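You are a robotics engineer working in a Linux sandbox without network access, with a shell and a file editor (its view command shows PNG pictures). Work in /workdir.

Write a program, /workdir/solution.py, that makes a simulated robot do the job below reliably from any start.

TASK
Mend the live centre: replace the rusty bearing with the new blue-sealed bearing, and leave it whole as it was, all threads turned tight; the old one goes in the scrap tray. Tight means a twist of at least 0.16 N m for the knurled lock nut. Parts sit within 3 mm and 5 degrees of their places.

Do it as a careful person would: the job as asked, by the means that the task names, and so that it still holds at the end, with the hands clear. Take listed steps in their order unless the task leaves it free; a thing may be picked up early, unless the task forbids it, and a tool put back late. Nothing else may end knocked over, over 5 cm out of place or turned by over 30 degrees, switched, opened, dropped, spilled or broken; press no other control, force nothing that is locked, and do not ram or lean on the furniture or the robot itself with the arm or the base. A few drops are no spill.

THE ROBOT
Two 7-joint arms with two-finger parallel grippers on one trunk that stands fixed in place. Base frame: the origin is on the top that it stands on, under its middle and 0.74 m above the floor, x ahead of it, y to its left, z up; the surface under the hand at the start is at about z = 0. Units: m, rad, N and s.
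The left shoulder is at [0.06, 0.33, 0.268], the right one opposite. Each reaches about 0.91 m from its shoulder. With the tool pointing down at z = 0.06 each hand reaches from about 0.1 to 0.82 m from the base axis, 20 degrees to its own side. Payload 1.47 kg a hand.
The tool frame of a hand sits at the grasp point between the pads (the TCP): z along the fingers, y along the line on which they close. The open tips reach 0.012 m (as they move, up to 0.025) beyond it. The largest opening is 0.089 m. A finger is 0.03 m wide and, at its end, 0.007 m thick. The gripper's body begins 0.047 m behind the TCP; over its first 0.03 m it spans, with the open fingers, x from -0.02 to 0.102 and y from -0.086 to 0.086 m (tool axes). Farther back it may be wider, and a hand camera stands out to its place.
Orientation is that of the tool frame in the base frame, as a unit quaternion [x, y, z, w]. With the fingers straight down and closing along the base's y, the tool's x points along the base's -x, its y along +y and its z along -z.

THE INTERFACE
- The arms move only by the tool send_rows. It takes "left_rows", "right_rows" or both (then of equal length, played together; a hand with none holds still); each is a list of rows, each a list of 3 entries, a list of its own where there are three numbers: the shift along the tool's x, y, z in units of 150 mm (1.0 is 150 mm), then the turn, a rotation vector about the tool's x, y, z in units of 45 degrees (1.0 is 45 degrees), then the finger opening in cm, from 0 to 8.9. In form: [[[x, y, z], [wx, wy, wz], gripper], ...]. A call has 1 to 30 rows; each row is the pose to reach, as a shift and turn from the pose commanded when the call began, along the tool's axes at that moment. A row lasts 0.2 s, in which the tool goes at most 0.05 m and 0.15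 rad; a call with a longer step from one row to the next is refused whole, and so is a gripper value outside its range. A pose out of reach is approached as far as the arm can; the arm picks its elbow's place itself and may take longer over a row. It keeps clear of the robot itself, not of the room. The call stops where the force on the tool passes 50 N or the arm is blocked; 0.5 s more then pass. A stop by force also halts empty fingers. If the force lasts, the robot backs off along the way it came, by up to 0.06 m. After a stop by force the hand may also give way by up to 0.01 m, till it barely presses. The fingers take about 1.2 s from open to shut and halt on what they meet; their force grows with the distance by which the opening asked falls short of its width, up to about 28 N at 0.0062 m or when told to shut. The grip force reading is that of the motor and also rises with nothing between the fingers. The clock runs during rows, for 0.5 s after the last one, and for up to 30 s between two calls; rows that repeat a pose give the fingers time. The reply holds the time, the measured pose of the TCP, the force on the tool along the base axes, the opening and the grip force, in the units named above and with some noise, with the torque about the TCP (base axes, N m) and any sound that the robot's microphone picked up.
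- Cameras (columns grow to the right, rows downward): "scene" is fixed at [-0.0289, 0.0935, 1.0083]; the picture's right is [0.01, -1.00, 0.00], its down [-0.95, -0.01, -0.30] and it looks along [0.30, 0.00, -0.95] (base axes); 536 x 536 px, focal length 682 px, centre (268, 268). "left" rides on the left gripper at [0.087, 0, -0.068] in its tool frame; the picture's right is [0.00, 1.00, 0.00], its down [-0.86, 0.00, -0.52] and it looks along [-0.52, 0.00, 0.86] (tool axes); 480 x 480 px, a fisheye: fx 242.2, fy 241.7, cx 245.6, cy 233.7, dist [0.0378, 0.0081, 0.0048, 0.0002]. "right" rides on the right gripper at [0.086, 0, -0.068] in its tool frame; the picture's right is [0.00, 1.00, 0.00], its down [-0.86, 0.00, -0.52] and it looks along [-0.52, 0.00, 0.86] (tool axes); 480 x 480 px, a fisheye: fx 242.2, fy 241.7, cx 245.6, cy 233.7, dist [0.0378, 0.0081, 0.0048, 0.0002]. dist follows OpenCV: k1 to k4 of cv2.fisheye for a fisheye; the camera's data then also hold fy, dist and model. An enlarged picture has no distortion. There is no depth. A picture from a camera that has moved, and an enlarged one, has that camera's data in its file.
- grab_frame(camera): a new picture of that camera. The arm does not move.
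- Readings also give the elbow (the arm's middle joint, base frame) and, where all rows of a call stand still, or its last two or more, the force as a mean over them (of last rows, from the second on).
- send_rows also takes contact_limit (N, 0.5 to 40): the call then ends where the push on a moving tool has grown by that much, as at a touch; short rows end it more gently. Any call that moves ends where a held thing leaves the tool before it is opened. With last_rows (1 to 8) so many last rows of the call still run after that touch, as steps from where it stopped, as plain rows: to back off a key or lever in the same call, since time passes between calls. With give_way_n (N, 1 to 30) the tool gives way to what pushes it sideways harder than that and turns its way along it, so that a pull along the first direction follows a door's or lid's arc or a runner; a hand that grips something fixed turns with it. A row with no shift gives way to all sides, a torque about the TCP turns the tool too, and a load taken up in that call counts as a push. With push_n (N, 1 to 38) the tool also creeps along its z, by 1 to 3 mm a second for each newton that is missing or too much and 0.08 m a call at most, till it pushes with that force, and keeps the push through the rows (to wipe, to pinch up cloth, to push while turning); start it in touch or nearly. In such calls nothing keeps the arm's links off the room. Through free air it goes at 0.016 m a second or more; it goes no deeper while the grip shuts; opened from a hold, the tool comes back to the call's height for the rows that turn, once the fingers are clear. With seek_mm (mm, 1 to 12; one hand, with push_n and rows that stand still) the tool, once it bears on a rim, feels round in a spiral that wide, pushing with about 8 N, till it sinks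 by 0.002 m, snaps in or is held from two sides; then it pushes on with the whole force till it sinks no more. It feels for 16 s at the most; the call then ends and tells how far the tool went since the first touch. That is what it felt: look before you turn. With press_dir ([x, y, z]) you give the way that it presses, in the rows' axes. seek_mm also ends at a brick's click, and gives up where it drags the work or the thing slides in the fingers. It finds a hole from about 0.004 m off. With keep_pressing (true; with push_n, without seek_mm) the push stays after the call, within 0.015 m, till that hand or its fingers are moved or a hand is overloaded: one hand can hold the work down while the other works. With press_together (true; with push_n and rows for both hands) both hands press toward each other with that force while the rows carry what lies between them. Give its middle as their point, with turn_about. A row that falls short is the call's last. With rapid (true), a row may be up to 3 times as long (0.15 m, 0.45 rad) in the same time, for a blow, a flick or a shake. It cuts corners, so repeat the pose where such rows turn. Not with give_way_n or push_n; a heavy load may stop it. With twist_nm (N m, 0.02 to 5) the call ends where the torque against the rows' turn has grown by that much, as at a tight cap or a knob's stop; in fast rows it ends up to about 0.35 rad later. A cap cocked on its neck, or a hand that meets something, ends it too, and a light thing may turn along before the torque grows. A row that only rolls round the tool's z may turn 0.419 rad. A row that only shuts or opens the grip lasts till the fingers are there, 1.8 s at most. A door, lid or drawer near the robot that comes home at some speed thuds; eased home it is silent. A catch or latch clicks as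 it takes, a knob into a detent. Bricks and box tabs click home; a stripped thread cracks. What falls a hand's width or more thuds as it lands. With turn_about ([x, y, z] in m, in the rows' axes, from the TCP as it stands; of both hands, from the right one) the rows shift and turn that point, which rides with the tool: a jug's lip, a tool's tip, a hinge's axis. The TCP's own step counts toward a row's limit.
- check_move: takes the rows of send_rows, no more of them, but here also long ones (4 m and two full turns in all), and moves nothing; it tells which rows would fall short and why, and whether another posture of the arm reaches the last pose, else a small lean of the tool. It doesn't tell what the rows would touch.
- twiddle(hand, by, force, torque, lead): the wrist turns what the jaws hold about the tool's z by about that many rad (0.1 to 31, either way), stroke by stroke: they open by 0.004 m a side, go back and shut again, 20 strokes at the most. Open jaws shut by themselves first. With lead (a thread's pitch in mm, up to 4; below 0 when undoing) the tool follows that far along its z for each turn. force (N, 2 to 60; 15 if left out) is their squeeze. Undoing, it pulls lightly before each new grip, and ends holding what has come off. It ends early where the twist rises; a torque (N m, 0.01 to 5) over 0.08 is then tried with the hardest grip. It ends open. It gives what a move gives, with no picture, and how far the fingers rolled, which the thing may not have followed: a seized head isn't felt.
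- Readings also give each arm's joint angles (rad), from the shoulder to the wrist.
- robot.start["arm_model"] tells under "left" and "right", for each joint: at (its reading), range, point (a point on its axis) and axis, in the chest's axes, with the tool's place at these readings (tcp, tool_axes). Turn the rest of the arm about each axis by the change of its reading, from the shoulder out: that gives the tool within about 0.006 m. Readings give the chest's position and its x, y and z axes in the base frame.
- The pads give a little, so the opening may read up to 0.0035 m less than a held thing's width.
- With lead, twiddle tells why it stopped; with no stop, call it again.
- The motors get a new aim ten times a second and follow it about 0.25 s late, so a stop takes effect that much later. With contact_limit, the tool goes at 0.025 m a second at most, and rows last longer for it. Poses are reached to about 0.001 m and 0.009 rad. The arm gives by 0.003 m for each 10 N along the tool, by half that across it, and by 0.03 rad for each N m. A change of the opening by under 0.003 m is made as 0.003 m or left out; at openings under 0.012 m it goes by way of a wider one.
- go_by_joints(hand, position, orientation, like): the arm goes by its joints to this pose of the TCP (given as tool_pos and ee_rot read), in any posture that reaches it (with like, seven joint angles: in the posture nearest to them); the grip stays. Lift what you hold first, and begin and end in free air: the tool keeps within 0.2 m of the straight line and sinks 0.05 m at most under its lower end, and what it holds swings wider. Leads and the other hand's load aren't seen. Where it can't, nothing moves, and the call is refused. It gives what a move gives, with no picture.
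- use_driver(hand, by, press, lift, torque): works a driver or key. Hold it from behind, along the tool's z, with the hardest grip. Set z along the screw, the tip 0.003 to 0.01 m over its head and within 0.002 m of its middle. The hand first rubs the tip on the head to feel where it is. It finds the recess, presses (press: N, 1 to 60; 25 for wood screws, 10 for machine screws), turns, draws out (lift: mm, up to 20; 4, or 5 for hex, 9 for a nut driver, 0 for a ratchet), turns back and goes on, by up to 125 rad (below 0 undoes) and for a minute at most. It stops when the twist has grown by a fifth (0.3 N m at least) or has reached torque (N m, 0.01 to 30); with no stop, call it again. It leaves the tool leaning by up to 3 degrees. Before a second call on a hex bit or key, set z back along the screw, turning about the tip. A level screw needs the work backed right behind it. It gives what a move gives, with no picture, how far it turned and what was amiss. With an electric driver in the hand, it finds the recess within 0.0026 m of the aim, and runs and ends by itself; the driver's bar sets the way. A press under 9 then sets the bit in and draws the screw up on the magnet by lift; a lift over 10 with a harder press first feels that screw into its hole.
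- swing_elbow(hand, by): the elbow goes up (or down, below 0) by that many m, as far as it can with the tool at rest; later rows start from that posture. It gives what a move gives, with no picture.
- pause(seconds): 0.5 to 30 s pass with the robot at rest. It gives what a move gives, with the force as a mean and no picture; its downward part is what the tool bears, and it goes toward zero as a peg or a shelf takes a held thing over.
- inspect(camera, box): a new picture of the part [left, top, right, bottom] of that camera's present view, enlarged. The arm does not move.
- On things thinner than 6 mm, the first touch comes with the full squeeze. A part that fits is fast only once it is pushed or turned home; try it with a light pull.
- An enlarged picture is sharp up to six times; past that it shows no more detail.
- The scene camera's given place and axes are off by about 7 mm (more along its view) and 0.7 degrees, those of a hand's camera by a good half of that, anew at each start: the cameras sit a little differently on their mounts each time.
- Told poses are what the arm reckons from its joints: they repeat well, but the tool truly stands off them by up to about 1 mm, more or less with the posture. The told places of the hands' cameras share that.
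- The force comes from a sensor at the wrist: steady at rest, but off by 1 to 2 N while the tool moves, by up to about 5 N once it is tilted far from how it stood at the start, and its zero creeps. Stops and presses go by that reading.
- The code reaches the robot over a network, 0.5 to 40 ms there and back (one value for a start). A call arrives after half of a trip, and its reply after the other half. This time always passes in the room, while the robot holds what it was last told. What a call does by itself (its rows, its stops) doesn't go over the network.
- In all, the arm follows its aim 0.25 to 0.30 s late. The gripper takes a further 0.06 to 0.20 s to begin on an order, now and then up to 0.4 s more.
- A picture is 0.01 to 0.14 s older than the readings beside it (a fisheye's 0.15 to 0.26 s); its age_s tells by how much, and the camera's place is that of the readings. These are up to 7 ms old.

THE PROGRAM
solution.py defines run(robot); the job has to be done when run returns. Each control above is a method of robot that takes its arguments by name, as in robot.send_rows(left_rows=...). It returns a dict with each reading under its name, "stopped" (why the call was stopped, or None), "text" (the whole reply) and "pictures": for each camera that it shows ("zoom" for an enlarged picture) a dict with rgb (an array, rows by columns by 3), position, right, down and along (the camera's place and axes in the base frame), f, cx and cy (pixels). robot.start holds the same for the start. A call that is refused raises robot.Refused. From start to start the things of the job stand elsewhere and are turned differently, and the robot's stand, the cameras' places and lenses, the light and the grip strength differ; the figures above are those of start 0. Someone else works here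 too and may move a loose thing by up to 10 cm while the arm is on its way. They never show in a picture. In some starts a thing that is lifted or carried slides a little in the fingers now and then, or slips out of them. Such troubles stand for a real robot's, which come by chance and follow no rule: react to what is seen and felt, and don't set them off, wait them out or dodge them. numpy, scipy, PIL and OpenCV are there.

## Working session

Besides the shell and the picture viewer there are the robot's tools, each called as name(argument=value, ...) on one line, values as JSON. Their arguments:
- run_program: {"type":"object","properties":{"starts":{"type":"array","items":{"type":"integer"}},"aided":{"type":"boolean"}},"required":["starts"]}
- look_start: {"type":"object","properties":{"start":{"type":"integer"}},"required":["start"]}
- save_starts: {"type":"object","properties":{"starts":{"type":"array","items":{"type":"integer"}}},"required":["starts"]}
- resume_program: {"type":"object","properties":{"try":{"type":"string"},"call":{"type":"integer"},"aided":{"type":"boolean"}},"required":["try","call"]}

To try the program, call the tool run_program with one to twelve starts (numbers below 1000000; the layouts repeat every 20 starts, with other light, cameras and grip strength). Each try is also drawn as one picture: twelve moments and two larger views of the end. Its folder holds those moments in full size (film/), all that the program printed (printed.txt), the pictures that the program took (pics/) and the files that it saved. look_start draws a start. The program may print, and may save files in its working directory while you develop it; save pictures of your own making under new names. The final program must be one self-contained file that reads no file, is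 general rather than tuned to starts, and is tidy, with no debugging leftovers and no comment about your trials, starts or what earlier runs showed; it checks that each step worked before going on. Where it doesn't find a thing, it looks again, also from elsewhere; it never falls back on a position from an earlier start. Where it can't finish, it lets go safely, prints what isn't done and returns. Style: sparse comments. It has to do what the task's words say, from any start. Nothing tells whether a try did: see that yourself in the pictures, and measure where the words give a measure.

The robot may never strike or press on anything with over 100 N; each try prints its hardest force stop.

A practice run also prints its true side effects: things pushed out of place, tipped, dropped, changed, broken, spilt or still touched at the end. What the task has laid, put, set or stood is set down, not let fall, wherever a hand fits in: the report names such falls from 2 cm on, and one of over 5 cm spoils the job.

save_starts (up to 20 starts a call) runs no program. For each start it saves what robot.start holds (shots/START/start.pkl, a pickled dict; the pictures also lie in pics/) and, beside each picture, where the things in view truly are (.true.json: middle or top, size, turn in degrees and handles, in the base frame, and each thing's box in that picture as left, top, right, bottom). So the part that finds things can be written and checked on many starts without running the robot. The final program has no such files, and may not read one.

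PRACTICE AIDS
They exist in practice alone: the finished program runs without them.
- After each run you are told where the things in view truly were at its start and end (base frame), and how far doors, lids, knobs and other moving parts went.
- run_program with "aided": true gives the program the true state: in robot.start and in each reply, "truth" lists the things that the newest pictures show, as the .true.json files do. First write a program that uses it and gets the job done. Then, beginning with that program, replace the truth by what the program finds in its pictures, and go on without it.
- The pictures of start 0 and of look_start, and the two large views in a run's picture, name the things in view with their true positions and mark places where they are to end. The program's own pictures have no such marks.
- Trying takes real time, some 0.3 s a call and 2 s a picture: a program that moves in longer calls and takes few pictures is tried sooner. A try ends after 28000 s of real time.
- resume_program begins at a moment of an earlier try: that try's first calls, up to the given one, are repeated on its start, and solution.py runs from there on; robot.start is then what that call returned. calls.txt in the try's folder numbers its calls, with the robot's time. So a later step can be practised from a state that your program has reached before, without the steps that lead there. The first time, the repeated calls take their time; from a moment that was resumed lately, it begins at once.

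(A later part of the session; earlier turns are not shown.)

```bash
cd /workdir; ls; ls dev; cat dev/p1.py dev/p2.py
```

```text
dev
pics
runs
shots
solution.py
start0
build.sh
clean.py
col.py
dbg.py
kin0.py
kin1.py
lay.py
lib0.py
load.py
mk.py
mont.py
p1.py
p1_v1.py
p2.py
p2_v1.py
p3.py
p3_old.py
p3_v1.py
p4.py
p4_old.py
p4_v1.py
scratch_005.py
seed.sh
t1.py
t10.py
t11.py
t12.py
t13.py
t2.py
t3.py
t4.py
t5.py
t6.py
t7.py
t8.py
t9.py
trunk.py
trunk2.py
wall.py
x0.py
x1.py
x2.py
x3.py
"""Mend the live centre: strip the spindle, swap the rusty bearing for the blue one and build it up again."""
import time
from contextlib import suppress
from dataclasses import dataclass

import cv2
import numpy as np
from scipy.ndimage import distance_transform_edt, map_coordinates, maximum_filter
from scipy.optimize import least_squares
from scipy.spatial.transform import Rotation

UP = np.array([0.0, 0.0, 1.0])
DOWN = np.diag([-1.0, 1.0, -1.0])


def unit(v):
    return v / (np.linalg.norm(v, axis=-1, keepdims=True) + 1e-12)


def dot(a, b):
    return (a * b).sum(-1)


def turn(vector):
    return Rotation.from_rotvec(np.reshape(vector, (-1, 3))).as_matrix().reshape(*np.shape(vector), 3)


def rz(angle):
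    return turn(np.multiply.outer(angle, UP))


def ry(angle):
    return turn(np.multiply.outer(angle, [0.0, 1.0, 0.0]))


def ring(radius, z=0.0, count=12, span=np.pi):
    angles = (np.arange(count) + 0.5) / count * 2 * span - span
    return np.stack([radius * np.cos(angles), radius * np.sin(angles), np.full(count, z)], 1)


def lattice(*axes):
    return np.stack(np.meshgrid(*axes, indexing='ij'), -1)


# ---------------------------------------------------------------- seeing

# A colour is a measure of red, blue, lightness and local contrast, taken against the green bench, and the span over
# which it sets in.
COLOURS = {
    'bench': (lambda r, b, v, c: -np.hypot(r, b) + np.minimum(v + 1.5, 0), -0.15, -0.09),
    'open': (lambda r, b, v, c: cv2.erode(-np.hypot(r, b) + np.minimum(v + 1.5, 0), np.ones((5, 5))), -0.16, -0.12),
    'blue': (lambda r, b, v, c: b - r, 0.1, 0.28),
    'not-blue': (lambda r, b, v, c: r - b, -0.4, -0.2),
    'red': (lambda r, b, v, c: r + np.minimum(b, 0), 0.35, 0.55),
    'not-red': (lambda r, b, v, c: -r, -0.65, -0.45),
    'brass': (lambda r, b, v, c: -b, 0.2, 0.45),
    'glare': (lambda r, b, v, c: v, 0.35, 0.5),
    'rust': (lambda r, b, v, c: -np.hypot(r - 0.44, b), -0.24, -0.15),
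    'grey': (lambda r, b, v, c: r + b, 0.08, 0.22),
    'steel': (lambda r, b, v, c: -np.hypot(r - 0.22, b - 0.14) + np.minimum(v + 0.6, 0), -0.2, -0.13),
    'dark': (lambda r, b, v, c: -v, 0.5, 0.85),
    'black': (lambda r, b, v, c: -v - 4 * np.maximum(np.maximum(abs(r - b), r) - 0.28, 0), 0.5, 0.8),
    'line': (lambda r, b, v, c: -c, 0.04, 0.16),
}


class View:
    """A picture, with its camera's place corrected by a shift and a turn in the axes of the tool that carries it."""

    def __init__(self, picture, tool=(np.full(3, 9.0), np.eye(3)), mount=np.zeros(6), bench=None):
        logs = np.log(cv2.GaussianBlur(picture['rgb'].astype(np.float32), (0, 0), 0.7) + 8)
        tint = np.dstack([logs[..., 0] - logs[..., 1], logs[..., 2] - logs[..., 1], logs[..., 1]])
        if bench is None:
            green = (tint[..., 0] < -0.08) & (tint[..., 0] + tint[..., 1] < -0.2) & (tint[..., 1] < -0.03)
            green &= tint[..., 2] > 3.5
            bench = np.median(tint[green], 0) if green.sum() > 300 else np.array([-0.17, -0.17, 4.9])
        self.picture, self.tool, self.bench = picture, tool, bench
        self.tint = [*np.moveaxis(tint - bench, -1, 0), tint[..., 2] - cv2.GaussianBlur(tint[..., 2], (0, 0), 4)]
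        self.layers = {}
        self.remount(mount)

    def remount(self, mount):
        told = np.array([self.picture[k] for k in ('right', 'down', 'along')]).T
        self.eye = np.array(self.picture['position']) + self.tool[1] @ mount[:3]
        self.axes = turn(self.tool[1] @ mount[3:]) @ told

    def project(self, points):
        x, y, z = np.moveaxis((points - self.eye) @ self.axes, -1, 0)
        lens = self.picture
        if lens.get('model') == 'fisheye':
            off = np.hypot(x, y) + 1e-12
            angle = np.minimum(np.arctan2(off, z), 1.6)
            scale = angle * np.polyval([*lens['dist'][::-1], 1], angle ** 2) / off
        else:
            scale = 1 / np.maximum(z, 1e-4)
        return np.stack([lens['cx'] + lens['f'] * scale * x, lens['cy'] + lens.get('fy', lens['f']) * scale * y], -1)

    def behind_hand(self, points):
        eye, local = (self.eye - self.tool[0]) @ self.tool[1], (points - self.tool[0]) @ self.tool[1]
        crossing = eye + (local - eye) * (eye[0] - 0.015) / (eye[0] - local[..., :1] + 1e-9)
        return (local[..., 0] < 0.015) & (abs(crossing[..., 1]) < 0.08) & (abs(crossing[..., 2] + 0.04) < 0.066)

    def measure(self, colour, points):
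        if colour not in self.layers:
            self.layers[colour] = COLOURS[colour][0](*self.tint)
        column, row = np.moveaxis(self.project(points) - 0.5, -1, 0)
        return map_coordinates(self.layers[colour], [row, column], order=1, cval=np.nan)

    def shows(self, colours, points):
        """How surely, from 0 to 1, the points appear in one of the colours."""
        sure = 0.0
        for colour in colours.split():
            _, low, high = COLOURS[colour]
            sure = np.fmax(sure, (self.measure(colour, points) - low) / (high - low))
        return np.minimum(sure, 1)


def scan(view, thing, bases, frames):
    """For each pose, how well the thing's probe points and the ground round it show their colours."""
    bases, frames = thing.facing(bases, frames, view.eye)
    score = 1.0 * ~view.behind_hand(bases + thing.height * frames[:, :, 2])
    for colour, points in thing.probes:
        keep = score > 0.15
        score[keep] *= view.shows(colour, bases[keep, None] + points @ frames[keep].transpose(0, 2, 1)).mean(1)
    keep = score > 0.15
    score[keep] *= view.shows(thing.ground, thing.outskirts(bases[keep], frames[keep], view)).mean(1)
    return score * keep


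def fit(model, start, spread, reaches):
    """Moves a model's edges onto those in its views. Returns its parameters and the share of edges that match."""
    x, share = np.array(start, float), 0.0
    for reach in reaches:
        steps = np.linspace(-reach, reach, 41)
        marks = []
        for view, points, outward, along, colour, seen in model(x):
            across = unit(np.cross(unit(points - view.eye), along))
            across *= np.sign(dot(across, outward))[:, None]
            values = view.measure(colour, points[:, None] + steps[:, None] * across[:, None])
            falls = np.nan_to_num(values[:, :-4] - values[:, 4:])
            pick = np.argmax(falls * np.exp(-0.5 * (steps[2:-2] / reach) ** 2), 1)
            strength = falls[np.arange(len(pick)), pick] / (COLOURS[colour][2] - COLOURS[colour][1])
            rays = unit(points + steps[2:-2][pick, None] * across - view.eye) @ view.axes
            marks.append((rays, seen * np.clip(4 * strength - 0.2, 0, 1), seen & np.isfinite(values[:, 20])))

        def misses(x):
            return np.concatenate([dot(points - view.eye, unit(np.cross(rays @ view.axes.T, along)))
                                   for (view, points, _, along, _, _), (rays, _, _) in zip(model(x), marks)])

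        weights = np.concatenate([mark[1] for mark in marks])
        scale = reach / 6
        x = least_squares(lambda x: np.concatenate([misses(x) * weights / scale, (x - start) / spread]), x,
                          loss='cauchy', x_scale=spread, max_nfev=12).x
        share = (weights * (abs(misses(x)) < reach / 2)).sum() / max(sum(mark[2].sum() for mark in marks), 1)
    return x, share


# ---------------------------------------------------------------- the things of the job

SPINDLE_TOP = 0.0885
PITCH = 0.00175
YAWS = rz(np.arange(16) * np.pi / 8)


def distance(points, solid):
    """Distance to a box or cylinder given as (middle, axes, half sizes, radius about its z)."""
    middle, frame, half, radius = solid
    out = abs((points - middle) @ frame) - half
    across = np.linalg.norm(np.maximum(out[..., :2], 0), axis=-1) + np.minimum(out[..., :2].max(-1), 0) - radius
    outside = np.hypot(np.maximum(across, 0), np.maximum(out[..., 2], 0))
    return outside + np.minimum(np.maximum(across, out[..., 2]), 0)


def rod(start, end, radius):
    start, end = np.array(start, float), np.array(end, float)
    frame = Rotation.align_vectors([unit(end - start)], [UP])[0].as_matrix()
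    return (start + end) / 2, frame, np.array([0, 0, np.linalg.norm(end - start) / 2]), radius


@dataclass(eq=False)
class Box:
    """A slab, or a tray if its floor lies below its height."""
    name: str
    half: np.ndarray
    height: float
    floor: float
    colour: str
    probes: list
    ground: str = 'bench'
    base: np.ndarray = None
    frame: np.ndarray = None

    @property
    def size(self):
        return np.linalg.norm(self.half)

    def solid(self):
        return self.base + self.height / 2 * UP, self.frame, np.array([*self.half, self.height / 2]), 0.0

    def gap(self, points):
        hollow = self.base + (self.floor + 1) * UP, self.frame, np.array([*self.half - 0.004, 1]), 0.0
        return np.maximum(distance(points, self.solid()), -distance(points, hollow))

    def covers(self, points):
        return (abs((points - self.base) @ self.frame)[..., :2] < self.half).all(-1)

    def attitudes(self, fallen):
        return np.zeros((18, 3)), rz(np.arange(18) * np.pi / 18)

    def facing(self, bases, frames, eye):
        return bases, frames

    def outskirts(self, bases, frames, view):
        rim = ring(1, count=20)
        rim = rim / abs(rim).max(1, keepdims=True) * [*self.half + 0.016, 0]
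        points = bases[:, None] + rim @ frames.transpose(0, 2, 1)
        return points + self.height * UP * (dot(points - bases[:, None], view.eye - points) < 0)[..., None]

    def edges(self, view, base, frame):
        side = np.repeat(frame @ rz(np.arange(4) * np.pi / 2), 16, 0)
        half = np.repeat([self.half, self.half[::-1]] * 2, 16, 0)
        outward, along = side[:, :, 0], side[:, :, 1]
        points = base + half[:, :1] * outward + half[:, 1:] * np.tile(np.linspace(-0.88, 0.88, 16), 4)[:, None] * along
        points += self.height * UP * (dot(view.eye - points, outward) < 0)[:, None]
        return [(view, points, outward, along, self.colour, np.ones(len(points), bool))]


@dataclass(eq=False)
class Part:
    """A round part. Its circles are (radius, height, colour, colour inside or outside, near or far arc or all)."""
    name: str
    radius: float
    height: float
    seat: float
    hold: float
    circles: list
    probes: list
    ground: str = 'bench blue red'
    base: np.ndarray = None
    frame: np.ndarray = None

    @property
    def size(self):
        return np.hypot(self.radius, self.height / 2)

    @property
    def reversible(self):
        return self.height < 2 * self.radius

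    @property
    def shoulder(self):
        """The height at which fingertips astride the spindle come to rest on the part."""
        return min(self.height, 0.0767)

    def rest(self, tilt):
        """The height of the middle over the ground."""
        return self.radius * abs(np.sin(tilt)) + self.height / 2 * np.cos(tilt)

    def solid(self):
        middle = self.base + self.height / 2 * self.frame[:, 2]
        return middle, self.frame, np.array([0, 0, self.height / 2]), self.radius

    def gap(self, points):
        return distance(points, self.solid())

    def attitudes(self, fallen):
        """Ways to stand, lean or lie over a spot: the places of the base and the axes."""
        frames = np.concatenate([YAWS[:1], *[YAWS @ ry(tilt) for tilt in (0.35, 0.65, np.pi / 2) if fallen]])
        return self.rest(np.arccos(frames[:, 2, 2:])) * UP - self.height / 2 * frames[:, :, 2], frames

    def facing(self, bases, frames, eye):
        """The same poses with the part's x turned to the eye, and its top too if both ends are alike."""
        axes = frames[:, :, 2]
        flip = (dot(eye - bases, axes) < self.height / 2)[:, None] & self.reversible
        bases, axes = bases + self.height * flip * axes, np.where(flip, -axes, axes)
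        sides = unit(np.cross(axes, eye - bases))
        return bases, np.stack([np.cross(sides, axes), sides, axes], -1)

    def outskirts(self, bases, frames, view):
        sight = view.eye - bases - self.height / 2 * frames[:, :, 2]
        margin = 0.0015 + 3 * np.linalg.norm(sight, axis=1)[:, None, None] / view.picture['f']
        rim = ring(1, count=16)
        ends = -np.sign(np.outer(dot(sight, frames[:, :, 2]), rim[:, 0]))[..., None]
        outline = (self.radius + margin) * rim + (self.height / 2 + ends * (self.height / 2 + margin)) * UP
        return bases[:, None] + outline @ frames.transpose(0, 2, 1)

    def edges(self, view, base, frame):
        radial = ring(1, count=48) @ frame.T
        found = []
        for radius, height, colour, side, arc in self.circles:
            points = base + radius * radial + height * frame[:, 2]
            seen = arc * dot(radial, unit(view.eye - points)) > (0.08 if arc else -1)
            found.append((view, points, side * radial, np.cross(frame[:, 2], radial), colour, seen))
        return found


def bearing(name, radius, height, seat, colour, inner, outer):
    circles = [(outer, height - 0.0003, colour, 1, 0), (inner, height - 0.0003, colour, -1, 0)]
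    probes = [(colour, ring((inner + outer) / 2, height)), ('not-' + colour, ring(inner - 0.003, height, 6)),
              ('not-' + colour, ring(radius, height))]
    return Part(name, radius, height, seat, 0.0275, circles, probes)


def sleeve(name, radius, height, seat, hold, colour, bore, shine, more=()):
    circles = [(radius, height - 0.0005, colour, 1, -1), (radius, 0.0005, colour, 1, 1),
               (bore, height - 0.0005, colour, -1, 1), (bore, 0.0005, colour, -1, -1), *more]
    wall = max((radius + bore) / 2, radius - 0.003)
    probes = [(f'{colour} {shine}', ring(wall, height - 0.001)), (colour, ring(wall, 0.002, 8, 2.0))]
    return Part(name, radius, height, seat, hold, circles, probes)


def make_things():
    slab = lattice([-0.053, -0.035, -0.012, 0.012, 0.035, 0.053], [-0.035, -0.018, 0.0, 0.018, 0.035], [0.014])
    slab = slab.reshape(-1, 3)
    slab = slab[(np.hypot(slab[:, 0], slab[:, 1]) > 0.033) & (abs(slab[:, 0] * slab[:, 1]) < 0.0015)]
    plate = Box('plate', np.array([0.06, 0.0415]), 0.014, 0.014, 'blue', [('blue', slab)])
    tub = lattice([-0.058, -0.03, 0, 0.03, 0.058], [-0.043, -0.022, 0, 0.022, 0.043], [0.027]).reshape(-1, 3)
    tray = Box('scrap tray', np.array([0.065, 0.05]), 0.028, 0.004, 'red', [('red', tub)])
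    cone = Part('cone head', 0.026, 0.089, 0.032, 0.05,
                [(0.026, 0.054, 'grey', 1, 1), (0.026, 0.036, 'dark', -1, 1), (0.026, 0.031, 'dark', 1, 1),
                 (0.006, 0.089, 'grey', 1, -1)],
                [('steel', ring(0.004, 0.089, 8)), ('line', ring(0.026, 0.0335, 10, 0.9)),
                 ('steel bench', np.vstack([ring(0.012, 0.078, 6), ring(0.021, 0.062, 6)]))])
    nut = sleeve('lock nut', 0.0148, 0.013, 0.077, 0.0275, 'black', 0.006, 'steel',
                 [(0.0146, 0.013, 'grey', 1, 1), (0.0065, 0.013, 'grey', -1, -1)])
    nut.probes = [('black steel', ring(0.0115, 0.013)),
                  ('black', np.vstack([ring(0.0145, 0.005, 6, 0.9), ring(-0.003, 0.013, 3, 1.0)]))]
    red = bearing('red bearing', 0.0175, 0.011, 0.066, 'red', 0.01, 0.0153)
    spacer = sleeve('spacer', 0.015, 0.018, 0.048, 0.029, 'brass', 0.0103, 'glare')
    rusty = sleeve('rusty bearing', 0.021, 0.012, 0.036, 0.0275, 'rust', 0.01, '')
    blue = bearing('blue bearing', 0.021, 0.012, 0.036, 'blue', 0.0125, 0.0183)
    spindle = Part('spindle', 0.016, SPINDLE_TOP, 0.0, 0.0, [], [])
    return plate, tray, spindle, cone, nut, red, spacer, rusty, blue


def search(views, thing, others, middle, reach, step, votes=1, fallen=False):
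    """Scans round a place for a thing. Returns up to three finds (score, base, axes), by the best views' votes."""
    step *= 3 if isinstance(thing, Box) else 1
    across = np.arange(-reach, reach, step)
    spots = lattice(middle[0] + across, middle[1] + across, [0.0])[:, :, 0]
    tinted = [view.shows(thing.probes[0][0], spots + thing.height / 2 * UP) > 0.5 for view in views]
    spots = spots[maximum_filter(np.any(tinted, 0), int(1.4 * thing.size / step))]
    for other in others:
        if isinstance(other, Box) and isinstance(thing, Part):
            spots[other.covers(spots), 2] = other.floor

    def room(height):
        return np.min([np.ones(len(spots)), *[other.gap(spots + height * UP) for other in others]], 0)[:, None]

    shifts, frames = thing.attitudes(fallen)
    leaning = abs(frames[:, 2, 2] - 0.5) < 0.49
    spot, attitude = np.nonzero((room(0.01) > 0.003) & ~(leaning & (room(thing.size + 0.001) > thing.size)))
    bases, frames = spots[spot] + shifts[attitude], frames[attitude]
    score = np.sort([scan(view, thing, bases, frames) for view in views], 0)[-votes:].mean(0) - 0.04 * leaning[attitude]
    finds = []
    while len(finds) < 3 and score.max(initial=0) > 0.2:
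        best = np.argmax(score)
        near = np.linalg.norm(spots[spot] - spots[spot[best]], axis=1) < 0.03
        alike = near & (attitude == attitude[best]) & (score > score[best] - 0.03)
        finds.append((score[best], bases[alike].mean(0), frames[best]))
        score[near] = 0
    return finds
```

```bash
cd /workdir; cat dev/p3.py
```

```text
# ---------------------------------------------------------------- the arms

UPPER, FORE, WRIST = np.array([[0.0525, 0, 0.293], [-0.0775, 0, 0.3425], [-0.076, 0, 0.2468]])
TIP = 0.025
WIDEST = 0.089


class Trouble(Exception):
    """The job cannot go on."""


class Mishap(Exception):
    """A step went wrong and may be tried again."""


class Link:
    """Passes calls on to the robot, keeps its newest readings and ends a job that runs on and on."""

    def __init__(self, robot):
        self.robot, self.readings, self.calls_left = robot, dict(robot.start), 1500

    def __call__(self, control, **arguments):
        self.calls_left -= 1
        if self.calls_left == 0:
            raise Trouble('too many attempts')
        reply = getattr(self.robot, control)(**arguments)
        self.readings.update(reply)
        return reply


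class Arm:
    def __init__(self, link, name):
        self.link, self.name = link, name
        self.sign = -1 if name == 'left' else 1
        model = link.readings['arm_model'][name]
        self.shoulder = np.add(link.readings['chest position'], model['point'][0])
        self.limits = np.array(model['range']).T
        self.pos, self.rot = self.pose()
        self.opening = min(float(self.read('grip_width')), WIDEST)
        self.mount = np.zeros(6)
        self.held = self.grip = None

    def read(self, name):
        return np.array(self.link.readings[f'{self.name}_{name}'])

    def pose(self):
        return self.read('tool_pos'), Rotation.from_quat(self.read('ee_rot')).as_matrix()

    def posture(self, pos, rot):
        """The joint angles that reach the poses with the elbow upright, or NaN."""
        upper, fore = np.linalg.norm(UPPER), np.linalg.norm(FORE)
        crank, kink = np.arctan2(UPPER[0], UPPER[2]), np.arctan2(FORE[0], FORE[2])
        along = rot[..., 2]
        ahead = unit(np.cross(np.cross(UP, pos - self.shoulder), along))
        for _ in range(8):
            wrist = pos - WRIST[2] * along - WRIST[0] * ahead - self.shoulder
            cosine = (dot(wrist, wrist) - upper ** 2 - fore ** 2) / (2 * upper * fore)
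            bend = np.arccos(np.clip(cosine, -1, 1))
            heading = np.arctan2(wrist[..., 1], wrist[..., 0])
            lean = np.arccos(unit(wrist)[..., 2]) - crank - np.arctan2(fore * np.sin(bend), upper + fore * cosine)
            forearm = rz(heading) @ ry(lean + bend + crank - kink)
            side = unit(np.cross(forearm[..., 2], along))
            before, ahead = ahead, np.cross(side, along)
        x, y, z = np.moveaxis((along[..., None, :] @ forearm)[..., 0, :], -1, 0)
        roll = np.arctan2(-dot(side, rot[..., 0]), -dot(ahead, rot[..., 0]))
        joints = np.stack([self.sign * heading, lean, 0 * lean, bend + crank - kink, self.sign * np.arctan2(y, x),
                           np.arccos(np.clip(z, -1, 1)), self.sign * roll], -1)
        return np.where(((cosine < 0.97) & (dot(before, ahead) > 0.999))[..., None], joints, np.nan)

    def effort(self, joints):
        slack = np.minimum(joints - self.limits[0], self.limits[1] - joints)
        cost = (np.maximum(1.5 - 10 * slack, 0) ** 2).sum(-1) + 200 * (slack.min(-1) < 0.02)
        return np.nan_to_num(cost, nan=np.inf)

    def chain(self, joints):
        """The places of elbow, wrist and tool, and the tool's axes."""
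        q = np.moveaxis(np.nan_to_num(joints), -1, 0)
        upper = rz(self.sign * q[0]) @ ry(q[1]) @ rz(self.sign * q[2])
        fore = upper @ ry(q[3])
        last = fore @ rz(self.sign * q[4]) @ ry(q[5])
        elbow = self.shoulder + upper @ UPPER
        wrist = elbow + fore @ FORE
        return elbow, wrist, wrist + last @ WRIST, last @ rz(self.sign * q[6] + np.pi)

    def spheres(self, joints, opening):
        """Middles and radii of balls that cover the hand's load, the fingertips, the rest of the hand and the arm."""
        elbow, wrist, pos, rot = self.chain(joints)
        half = opening / 2
        load = (*self.grip[0], self.held.radius) if self.held else (0, 0, 0, 0)
        hand = [load, *[(x, s * (half + 0.004), 0.017, 0.007) for x in (-0.009, 0.009) for s in (-1, 1)],
                *[(0, s * y, z, r) for s in (-1, 1) for y, z, r in
                  ((half + 0.008, -0.008, 0.016), (half + 0.02, -0.045, 0.022), (0.035, -0.08, 0.034))],
                (0.055, 0, -0.09, 0.022), (0.1, 0, -0.083, 0.028), (-0.04, 0, -0.092, 0.024),
                (0, 0, -0.14, 0.042), (0, 0, -0.2, 0.045), (0, 0, -0.26, 0.045)]
        hand = np.array(hand)
        middles = pos[..., None, :] + hand[:, :3] @ np.swapaxes(rot, -1, -2)
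        links = np.stack([wrist + share * (elbow - wrist) for share in (0, 0.33, 0.67, 1)], -2)
        return np.concatenate([middles, links], -2), np.concatenate([hand[:, 3], [0.06, 0.06, 0.07, 0.08]])

    def gap(self, points):
        joints = [self.shoulder, *self.chain(self.read('joint angles'))[:3]]
        return np.min([distance(points, rod(*ends, 0.0)) for ends in zip(joints, joints[1:])], 0) - 0.125

    def rows(self, poses):
        return [[(self.rot.T @ (pos - self.pos) / 0.15).tolist(),
                 (Rotation.from_matrix(self.rot.T @ rot).as_rotvec() / (np.pi / 4)).tolist(), float(100 * opening)]
                for pos, rot, opening in poses]

    def is_at(self, pos, rot):
        at, axes = self.pose()
        return np.linalg.norm(at - pos) < 0.005 and Rotation.from_matrix(rot.T @ axes).magnitude() < 0.04

    def grips(self, part):
        return abs(self.read('grip_width') - 2 * part.radius + 0.001) < 0.004

    def check_hold(self):
        if self.held and not self.opening and not self.grips(self.held):
            part, self.held = self.held, None
            part.base = self.pos
            raise Mishap(f'the {part.name} has slipped out')

    def follow(self, poses, **options):
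        """Plays poses (place, axes, opening) and keeps track of the commanded one. Returns whether all were reached."""
        reply = self.link('send_rows', **{f'{self.name}_rows': self.rows(poses)}, **options)
        pos, rot, self.opening = poses[-1]
        arrived = not reply['stopped'] and self.is_at(pos, rot)
        at, axes = self.pose()
        if arrived and 'push_n' not in options:
            self.pos, self.rot = pos, rot
        elif 'measured' in (reply['stopped'] or '') or np.linalg.norm((at - pos)[:2]) > 0.0015:
            self.pos, self.rot = at, axes
        else:
            self.pos = pos + UP * (at - pos)
            self.rot = rz(Rotation.from_matrix(axes @ rot.T).as_rotvec()[2]) @ rot
        self.check_hold()
        return arrived

    def line(self, pos, rot=None, step=0.03, **options):
        rot = self.rot if rot is None else rot
        way = Rotation.from_matrix(rot @ self.rot.T).as_rotvec()
        count = int(max(np.linalg.norm(pos - self.pos) / step, np.linalg.norm(way) / 0.14)) + 1
        poses = [(self.pos + share * (pos - self.pos), turn(share * way) @ self.rot, self.opening)
                 for share in np.arange(1, count + 1) / count]
        return all(self.follow(poses[k:k + 30], **options) for k in range(0, count, 30))

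    def still(self, count=2, opening=None, **options):
        return self.follow([(self.pos, self.rot, self.opening if opening is None else opening)] * count, **options)

    def can_play(self, poses):
        reply = self.link('check_move', **{f'{self.name}_rows': self.rows(poses)})
        return 'every row is in reach' in reply['text']

    def swing(self, pos, rot):
        try:
            reply = self.link('go_by_joints', hand=self.name, position=pos.tolist(),
                              orientation=Rotation.from_matrix(rot).as_quat().tolist(),
                              like=self.posture(pos, rot).tolist())
        except self.link.robot.Refused:
            return False
        arrived = not reply['stopped'] and self.is_at(pos, rot)
        self.pos, self.rot = (pos, rot) if arrived else self.pose()
        self.check_hold()
        return arrived

    def look(self):
        time.sleep(0.25)
        return View(self.link('grab_frame', camera=self.name)['pictures'][self.name], self.pose(), self.mount)

    def zoom(self, view, middle, radius):
        """An enlarged picture of a ball that lies in the present view."""
        half = np.clip(view.picture['f'] * radius / np.linalg.norm(middle - view.eye), 30, 170)
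        size = view.picture['rgb'].shape[0]
        column, row = np.clip(view.project(middle), half, size - half - 1)
        box = [int(edge) for edge in (column - half, row - half, column + half, row + half)]
        picture = self.link('inspect', camera=self.name, box=box)['pictures']['zoom']
        return View(picture, view.tool, self.mount, view.bench)


# ---------------------------------------------------------------- the room

class Room:
    """The space over the bench. A cell is free if the bench was seen through it, or if nothing could hold it up."""
    CELL, TALLEST = 0.01, 0.28

    def __init__(self, middle, arms):
        across = np.arange(-0.6, 0.6, self.CELL)
        self.cells = lattice(middle[0] + across, middle[1] + across, np.arange(0.005, self.TALLEST + 0.02, self.CELL))
        self.free = self.cells[..., 2] > self.TALLEST
        for foot in (np.zeros(3), *[arm.shoulder for arm in arms]):
            self.free |= np.linalg.norm((self.cells - foot)[..., :2], axis=-1) < 0.16
        self.field = None
        self.floor = lattice(middle[0] + 2 * across, middle[1] + 2 * across, [0.0])[:, :, 0]
        self.bench = np.zeros(self.floor.shape[:2], np.uint8)
        self.walls = []
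        self.solids = [rod([0, 0, 0], [0, 0, 0.04], 0.05), rod([0, 0, 0.04], [-0.2, 0, 0.8], 0.022),
                       (np.array([-0.022, 0, 0.09]), np.eye(3), np.array([0.098, 0.025, 0.015]), 0.0)]
        for arm in arms:
            self.solids += [rod(arm.shoulder * [1, 1, 0], arm.shoulder, 0.05),
                            rod(arm.shoulder - 0.07 * UP, arm.shoulder + 0.05 * UP, 0.07)]

    def add_view(self, view):
        self.bench |= view.shows('bench', self.floor) > 0.5
        if view.picture.get('model') == 'fisheye':
            hidden = self.cells[~self.free]
            self.free[~self.free] = (view.shows('open', hidden) > 0.5) & ~view.behind_hand(hidden)
            self.field = None

    def account_for(self, solid):
        self.free |= distance(self.cells[:, :, :1], solid) < 0.02
        self.field = None

    def raise_walls(self, plate, arms):
        """Where the bench is last seen on either side, a wall may stand."""
        seen = self.floor[cv2.morphologyEx(self.bench, cv2.MORPH_OPEN, np.ones((3, 3), np.uint8)) > 0]
        self.walls = [(way, max((seen @ way).max(initial=-9) + 0.03, *[arm.shoulder @ way + 0.18 for arm in arms]))
                      for way in (plate.frame[:, 0], -plate.frame[:, 0])]

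    def gap(self, points):
        if self.field is None:
            free = self.free | (distance_transform_edt(np.logical_or.accumulate(self.free, axis=2)) > 6)
            self.field = self.CELL * (distance_transform_edt(free) - distance_transform_edt(~free) - 0.5)
        index = (points - self.cells[0, 0, 0]) / self.CELL
        gap = map_coordinates(self.field, np.moveaxis(index, -1, 0), order=1, mode='nearest')
        gap = gap + np.maximum(points[..., 2] - self.cells[0, 0, -1, 2], 0)
        return np.min([gap - 0.012, *[distance(points, solid) for solid in self.solids],
                       *[offset - points @ way - 0.08 for way, offset in self.walls]], 0)


class Pilot:
    """Moves an arm clear of the room, of the other arm and of the things on the bench."""

    def __init__(self, arm, other, room, things):
        self.arm, self.other, self.room, self.things = arm, other, room, things

    def strain(self, joints, opening, spare=()):
        """A cost that is 0 with room to spare and 1 where a centimetre of margin is missing."""
        middles, radii = self.arm.spheres(joints, opening)
        things = [thing for thing in self.things if thing.base is not None and thing not in (self.arm.held, *spare)]
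        gap = np.min([obstacle.gap(middles) for obstacle in (self.room, self.other, *things)], 0)
        gap[..., 5:] = np.minimum(gap[..., 5:], middles[..., 5:, 2])
        return self.arm.effort(joints) + (np.maximum(1.2 + 100 * (radii - gap), 0) ** 2).sum(-1)

    def cost(self, places, rots, opening, spare=()):
        return self.strain(self.arm.posture(places, rots), opening, spare)

    def turning_cost(self, places, rots, angle, opening, spare):
        joints = self.arm.posture(places, rz(np.linspace(0, angle, 7))[:, None] @ rots)
        return self.strain(joints, opening, spare).max(0) + 1000 * (np.ptp(joints[..., 6], axis=0) > np.pi)

    def travel(self, pos, rot):
        arm, routes = self.arm, []
        if arm.is_at(pos, rot):
            return arm.line(pos, rot)
        for height in (0, 0.17, 0.2, 0.25, 0.33, 0.42):
            stops = [(np.append(at[:2], height), axes) for at, axes in ((arm.pos, arm.rot), (pos, rot))
                     if at[2] < height - 0.01] + [(pos, rot)]
            joints = [arm.read('joint angles'), *[arm.posture(*stop) for stop in stops]]
            path = np.concatenate([np.linspace(*leg, 30)[1:] for leg in zip(joints, joints[1:])])
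            strain = self.strain(path, arm.opening)
            routes.append((strain.max() + strain.mean() + height * (2 if arm.held else 1), stops))
        routes.sort(key=lambda route: route[0])
        return any(all(arm.swing(*stop) for stop in stops)
                   for cost, stops in routes[:3] if cost < min(routes[0][0] + 3, 1e6))

    def hover(self, places, rots, lift, opening, extra=0.0, spare=()):
        """Goes to where the hand can come straight forward to the best of the given poses. Returns its index."""
        arm = self.arm
        behind = places - lift * rots[:, :, 2]
        joints = arm.posture(behind, rots)
        cost = self.cost(places, rots, opening, spare) + self.strain(joints, opening, spare) + extra
        cost = cost + 0.05 * np.nan_to_num(abs(joints - arm.read('joint angles')).max(-1))
        for best in np.argsort(cost)[:8]:
            if (cost[best] < 100 and self.travel(behind[best], rots[best])
                    and arm.can_play([(places[best], rots[best], arm.opening)])):
                return best
        raise Mishap('the hand cannot get there')
```

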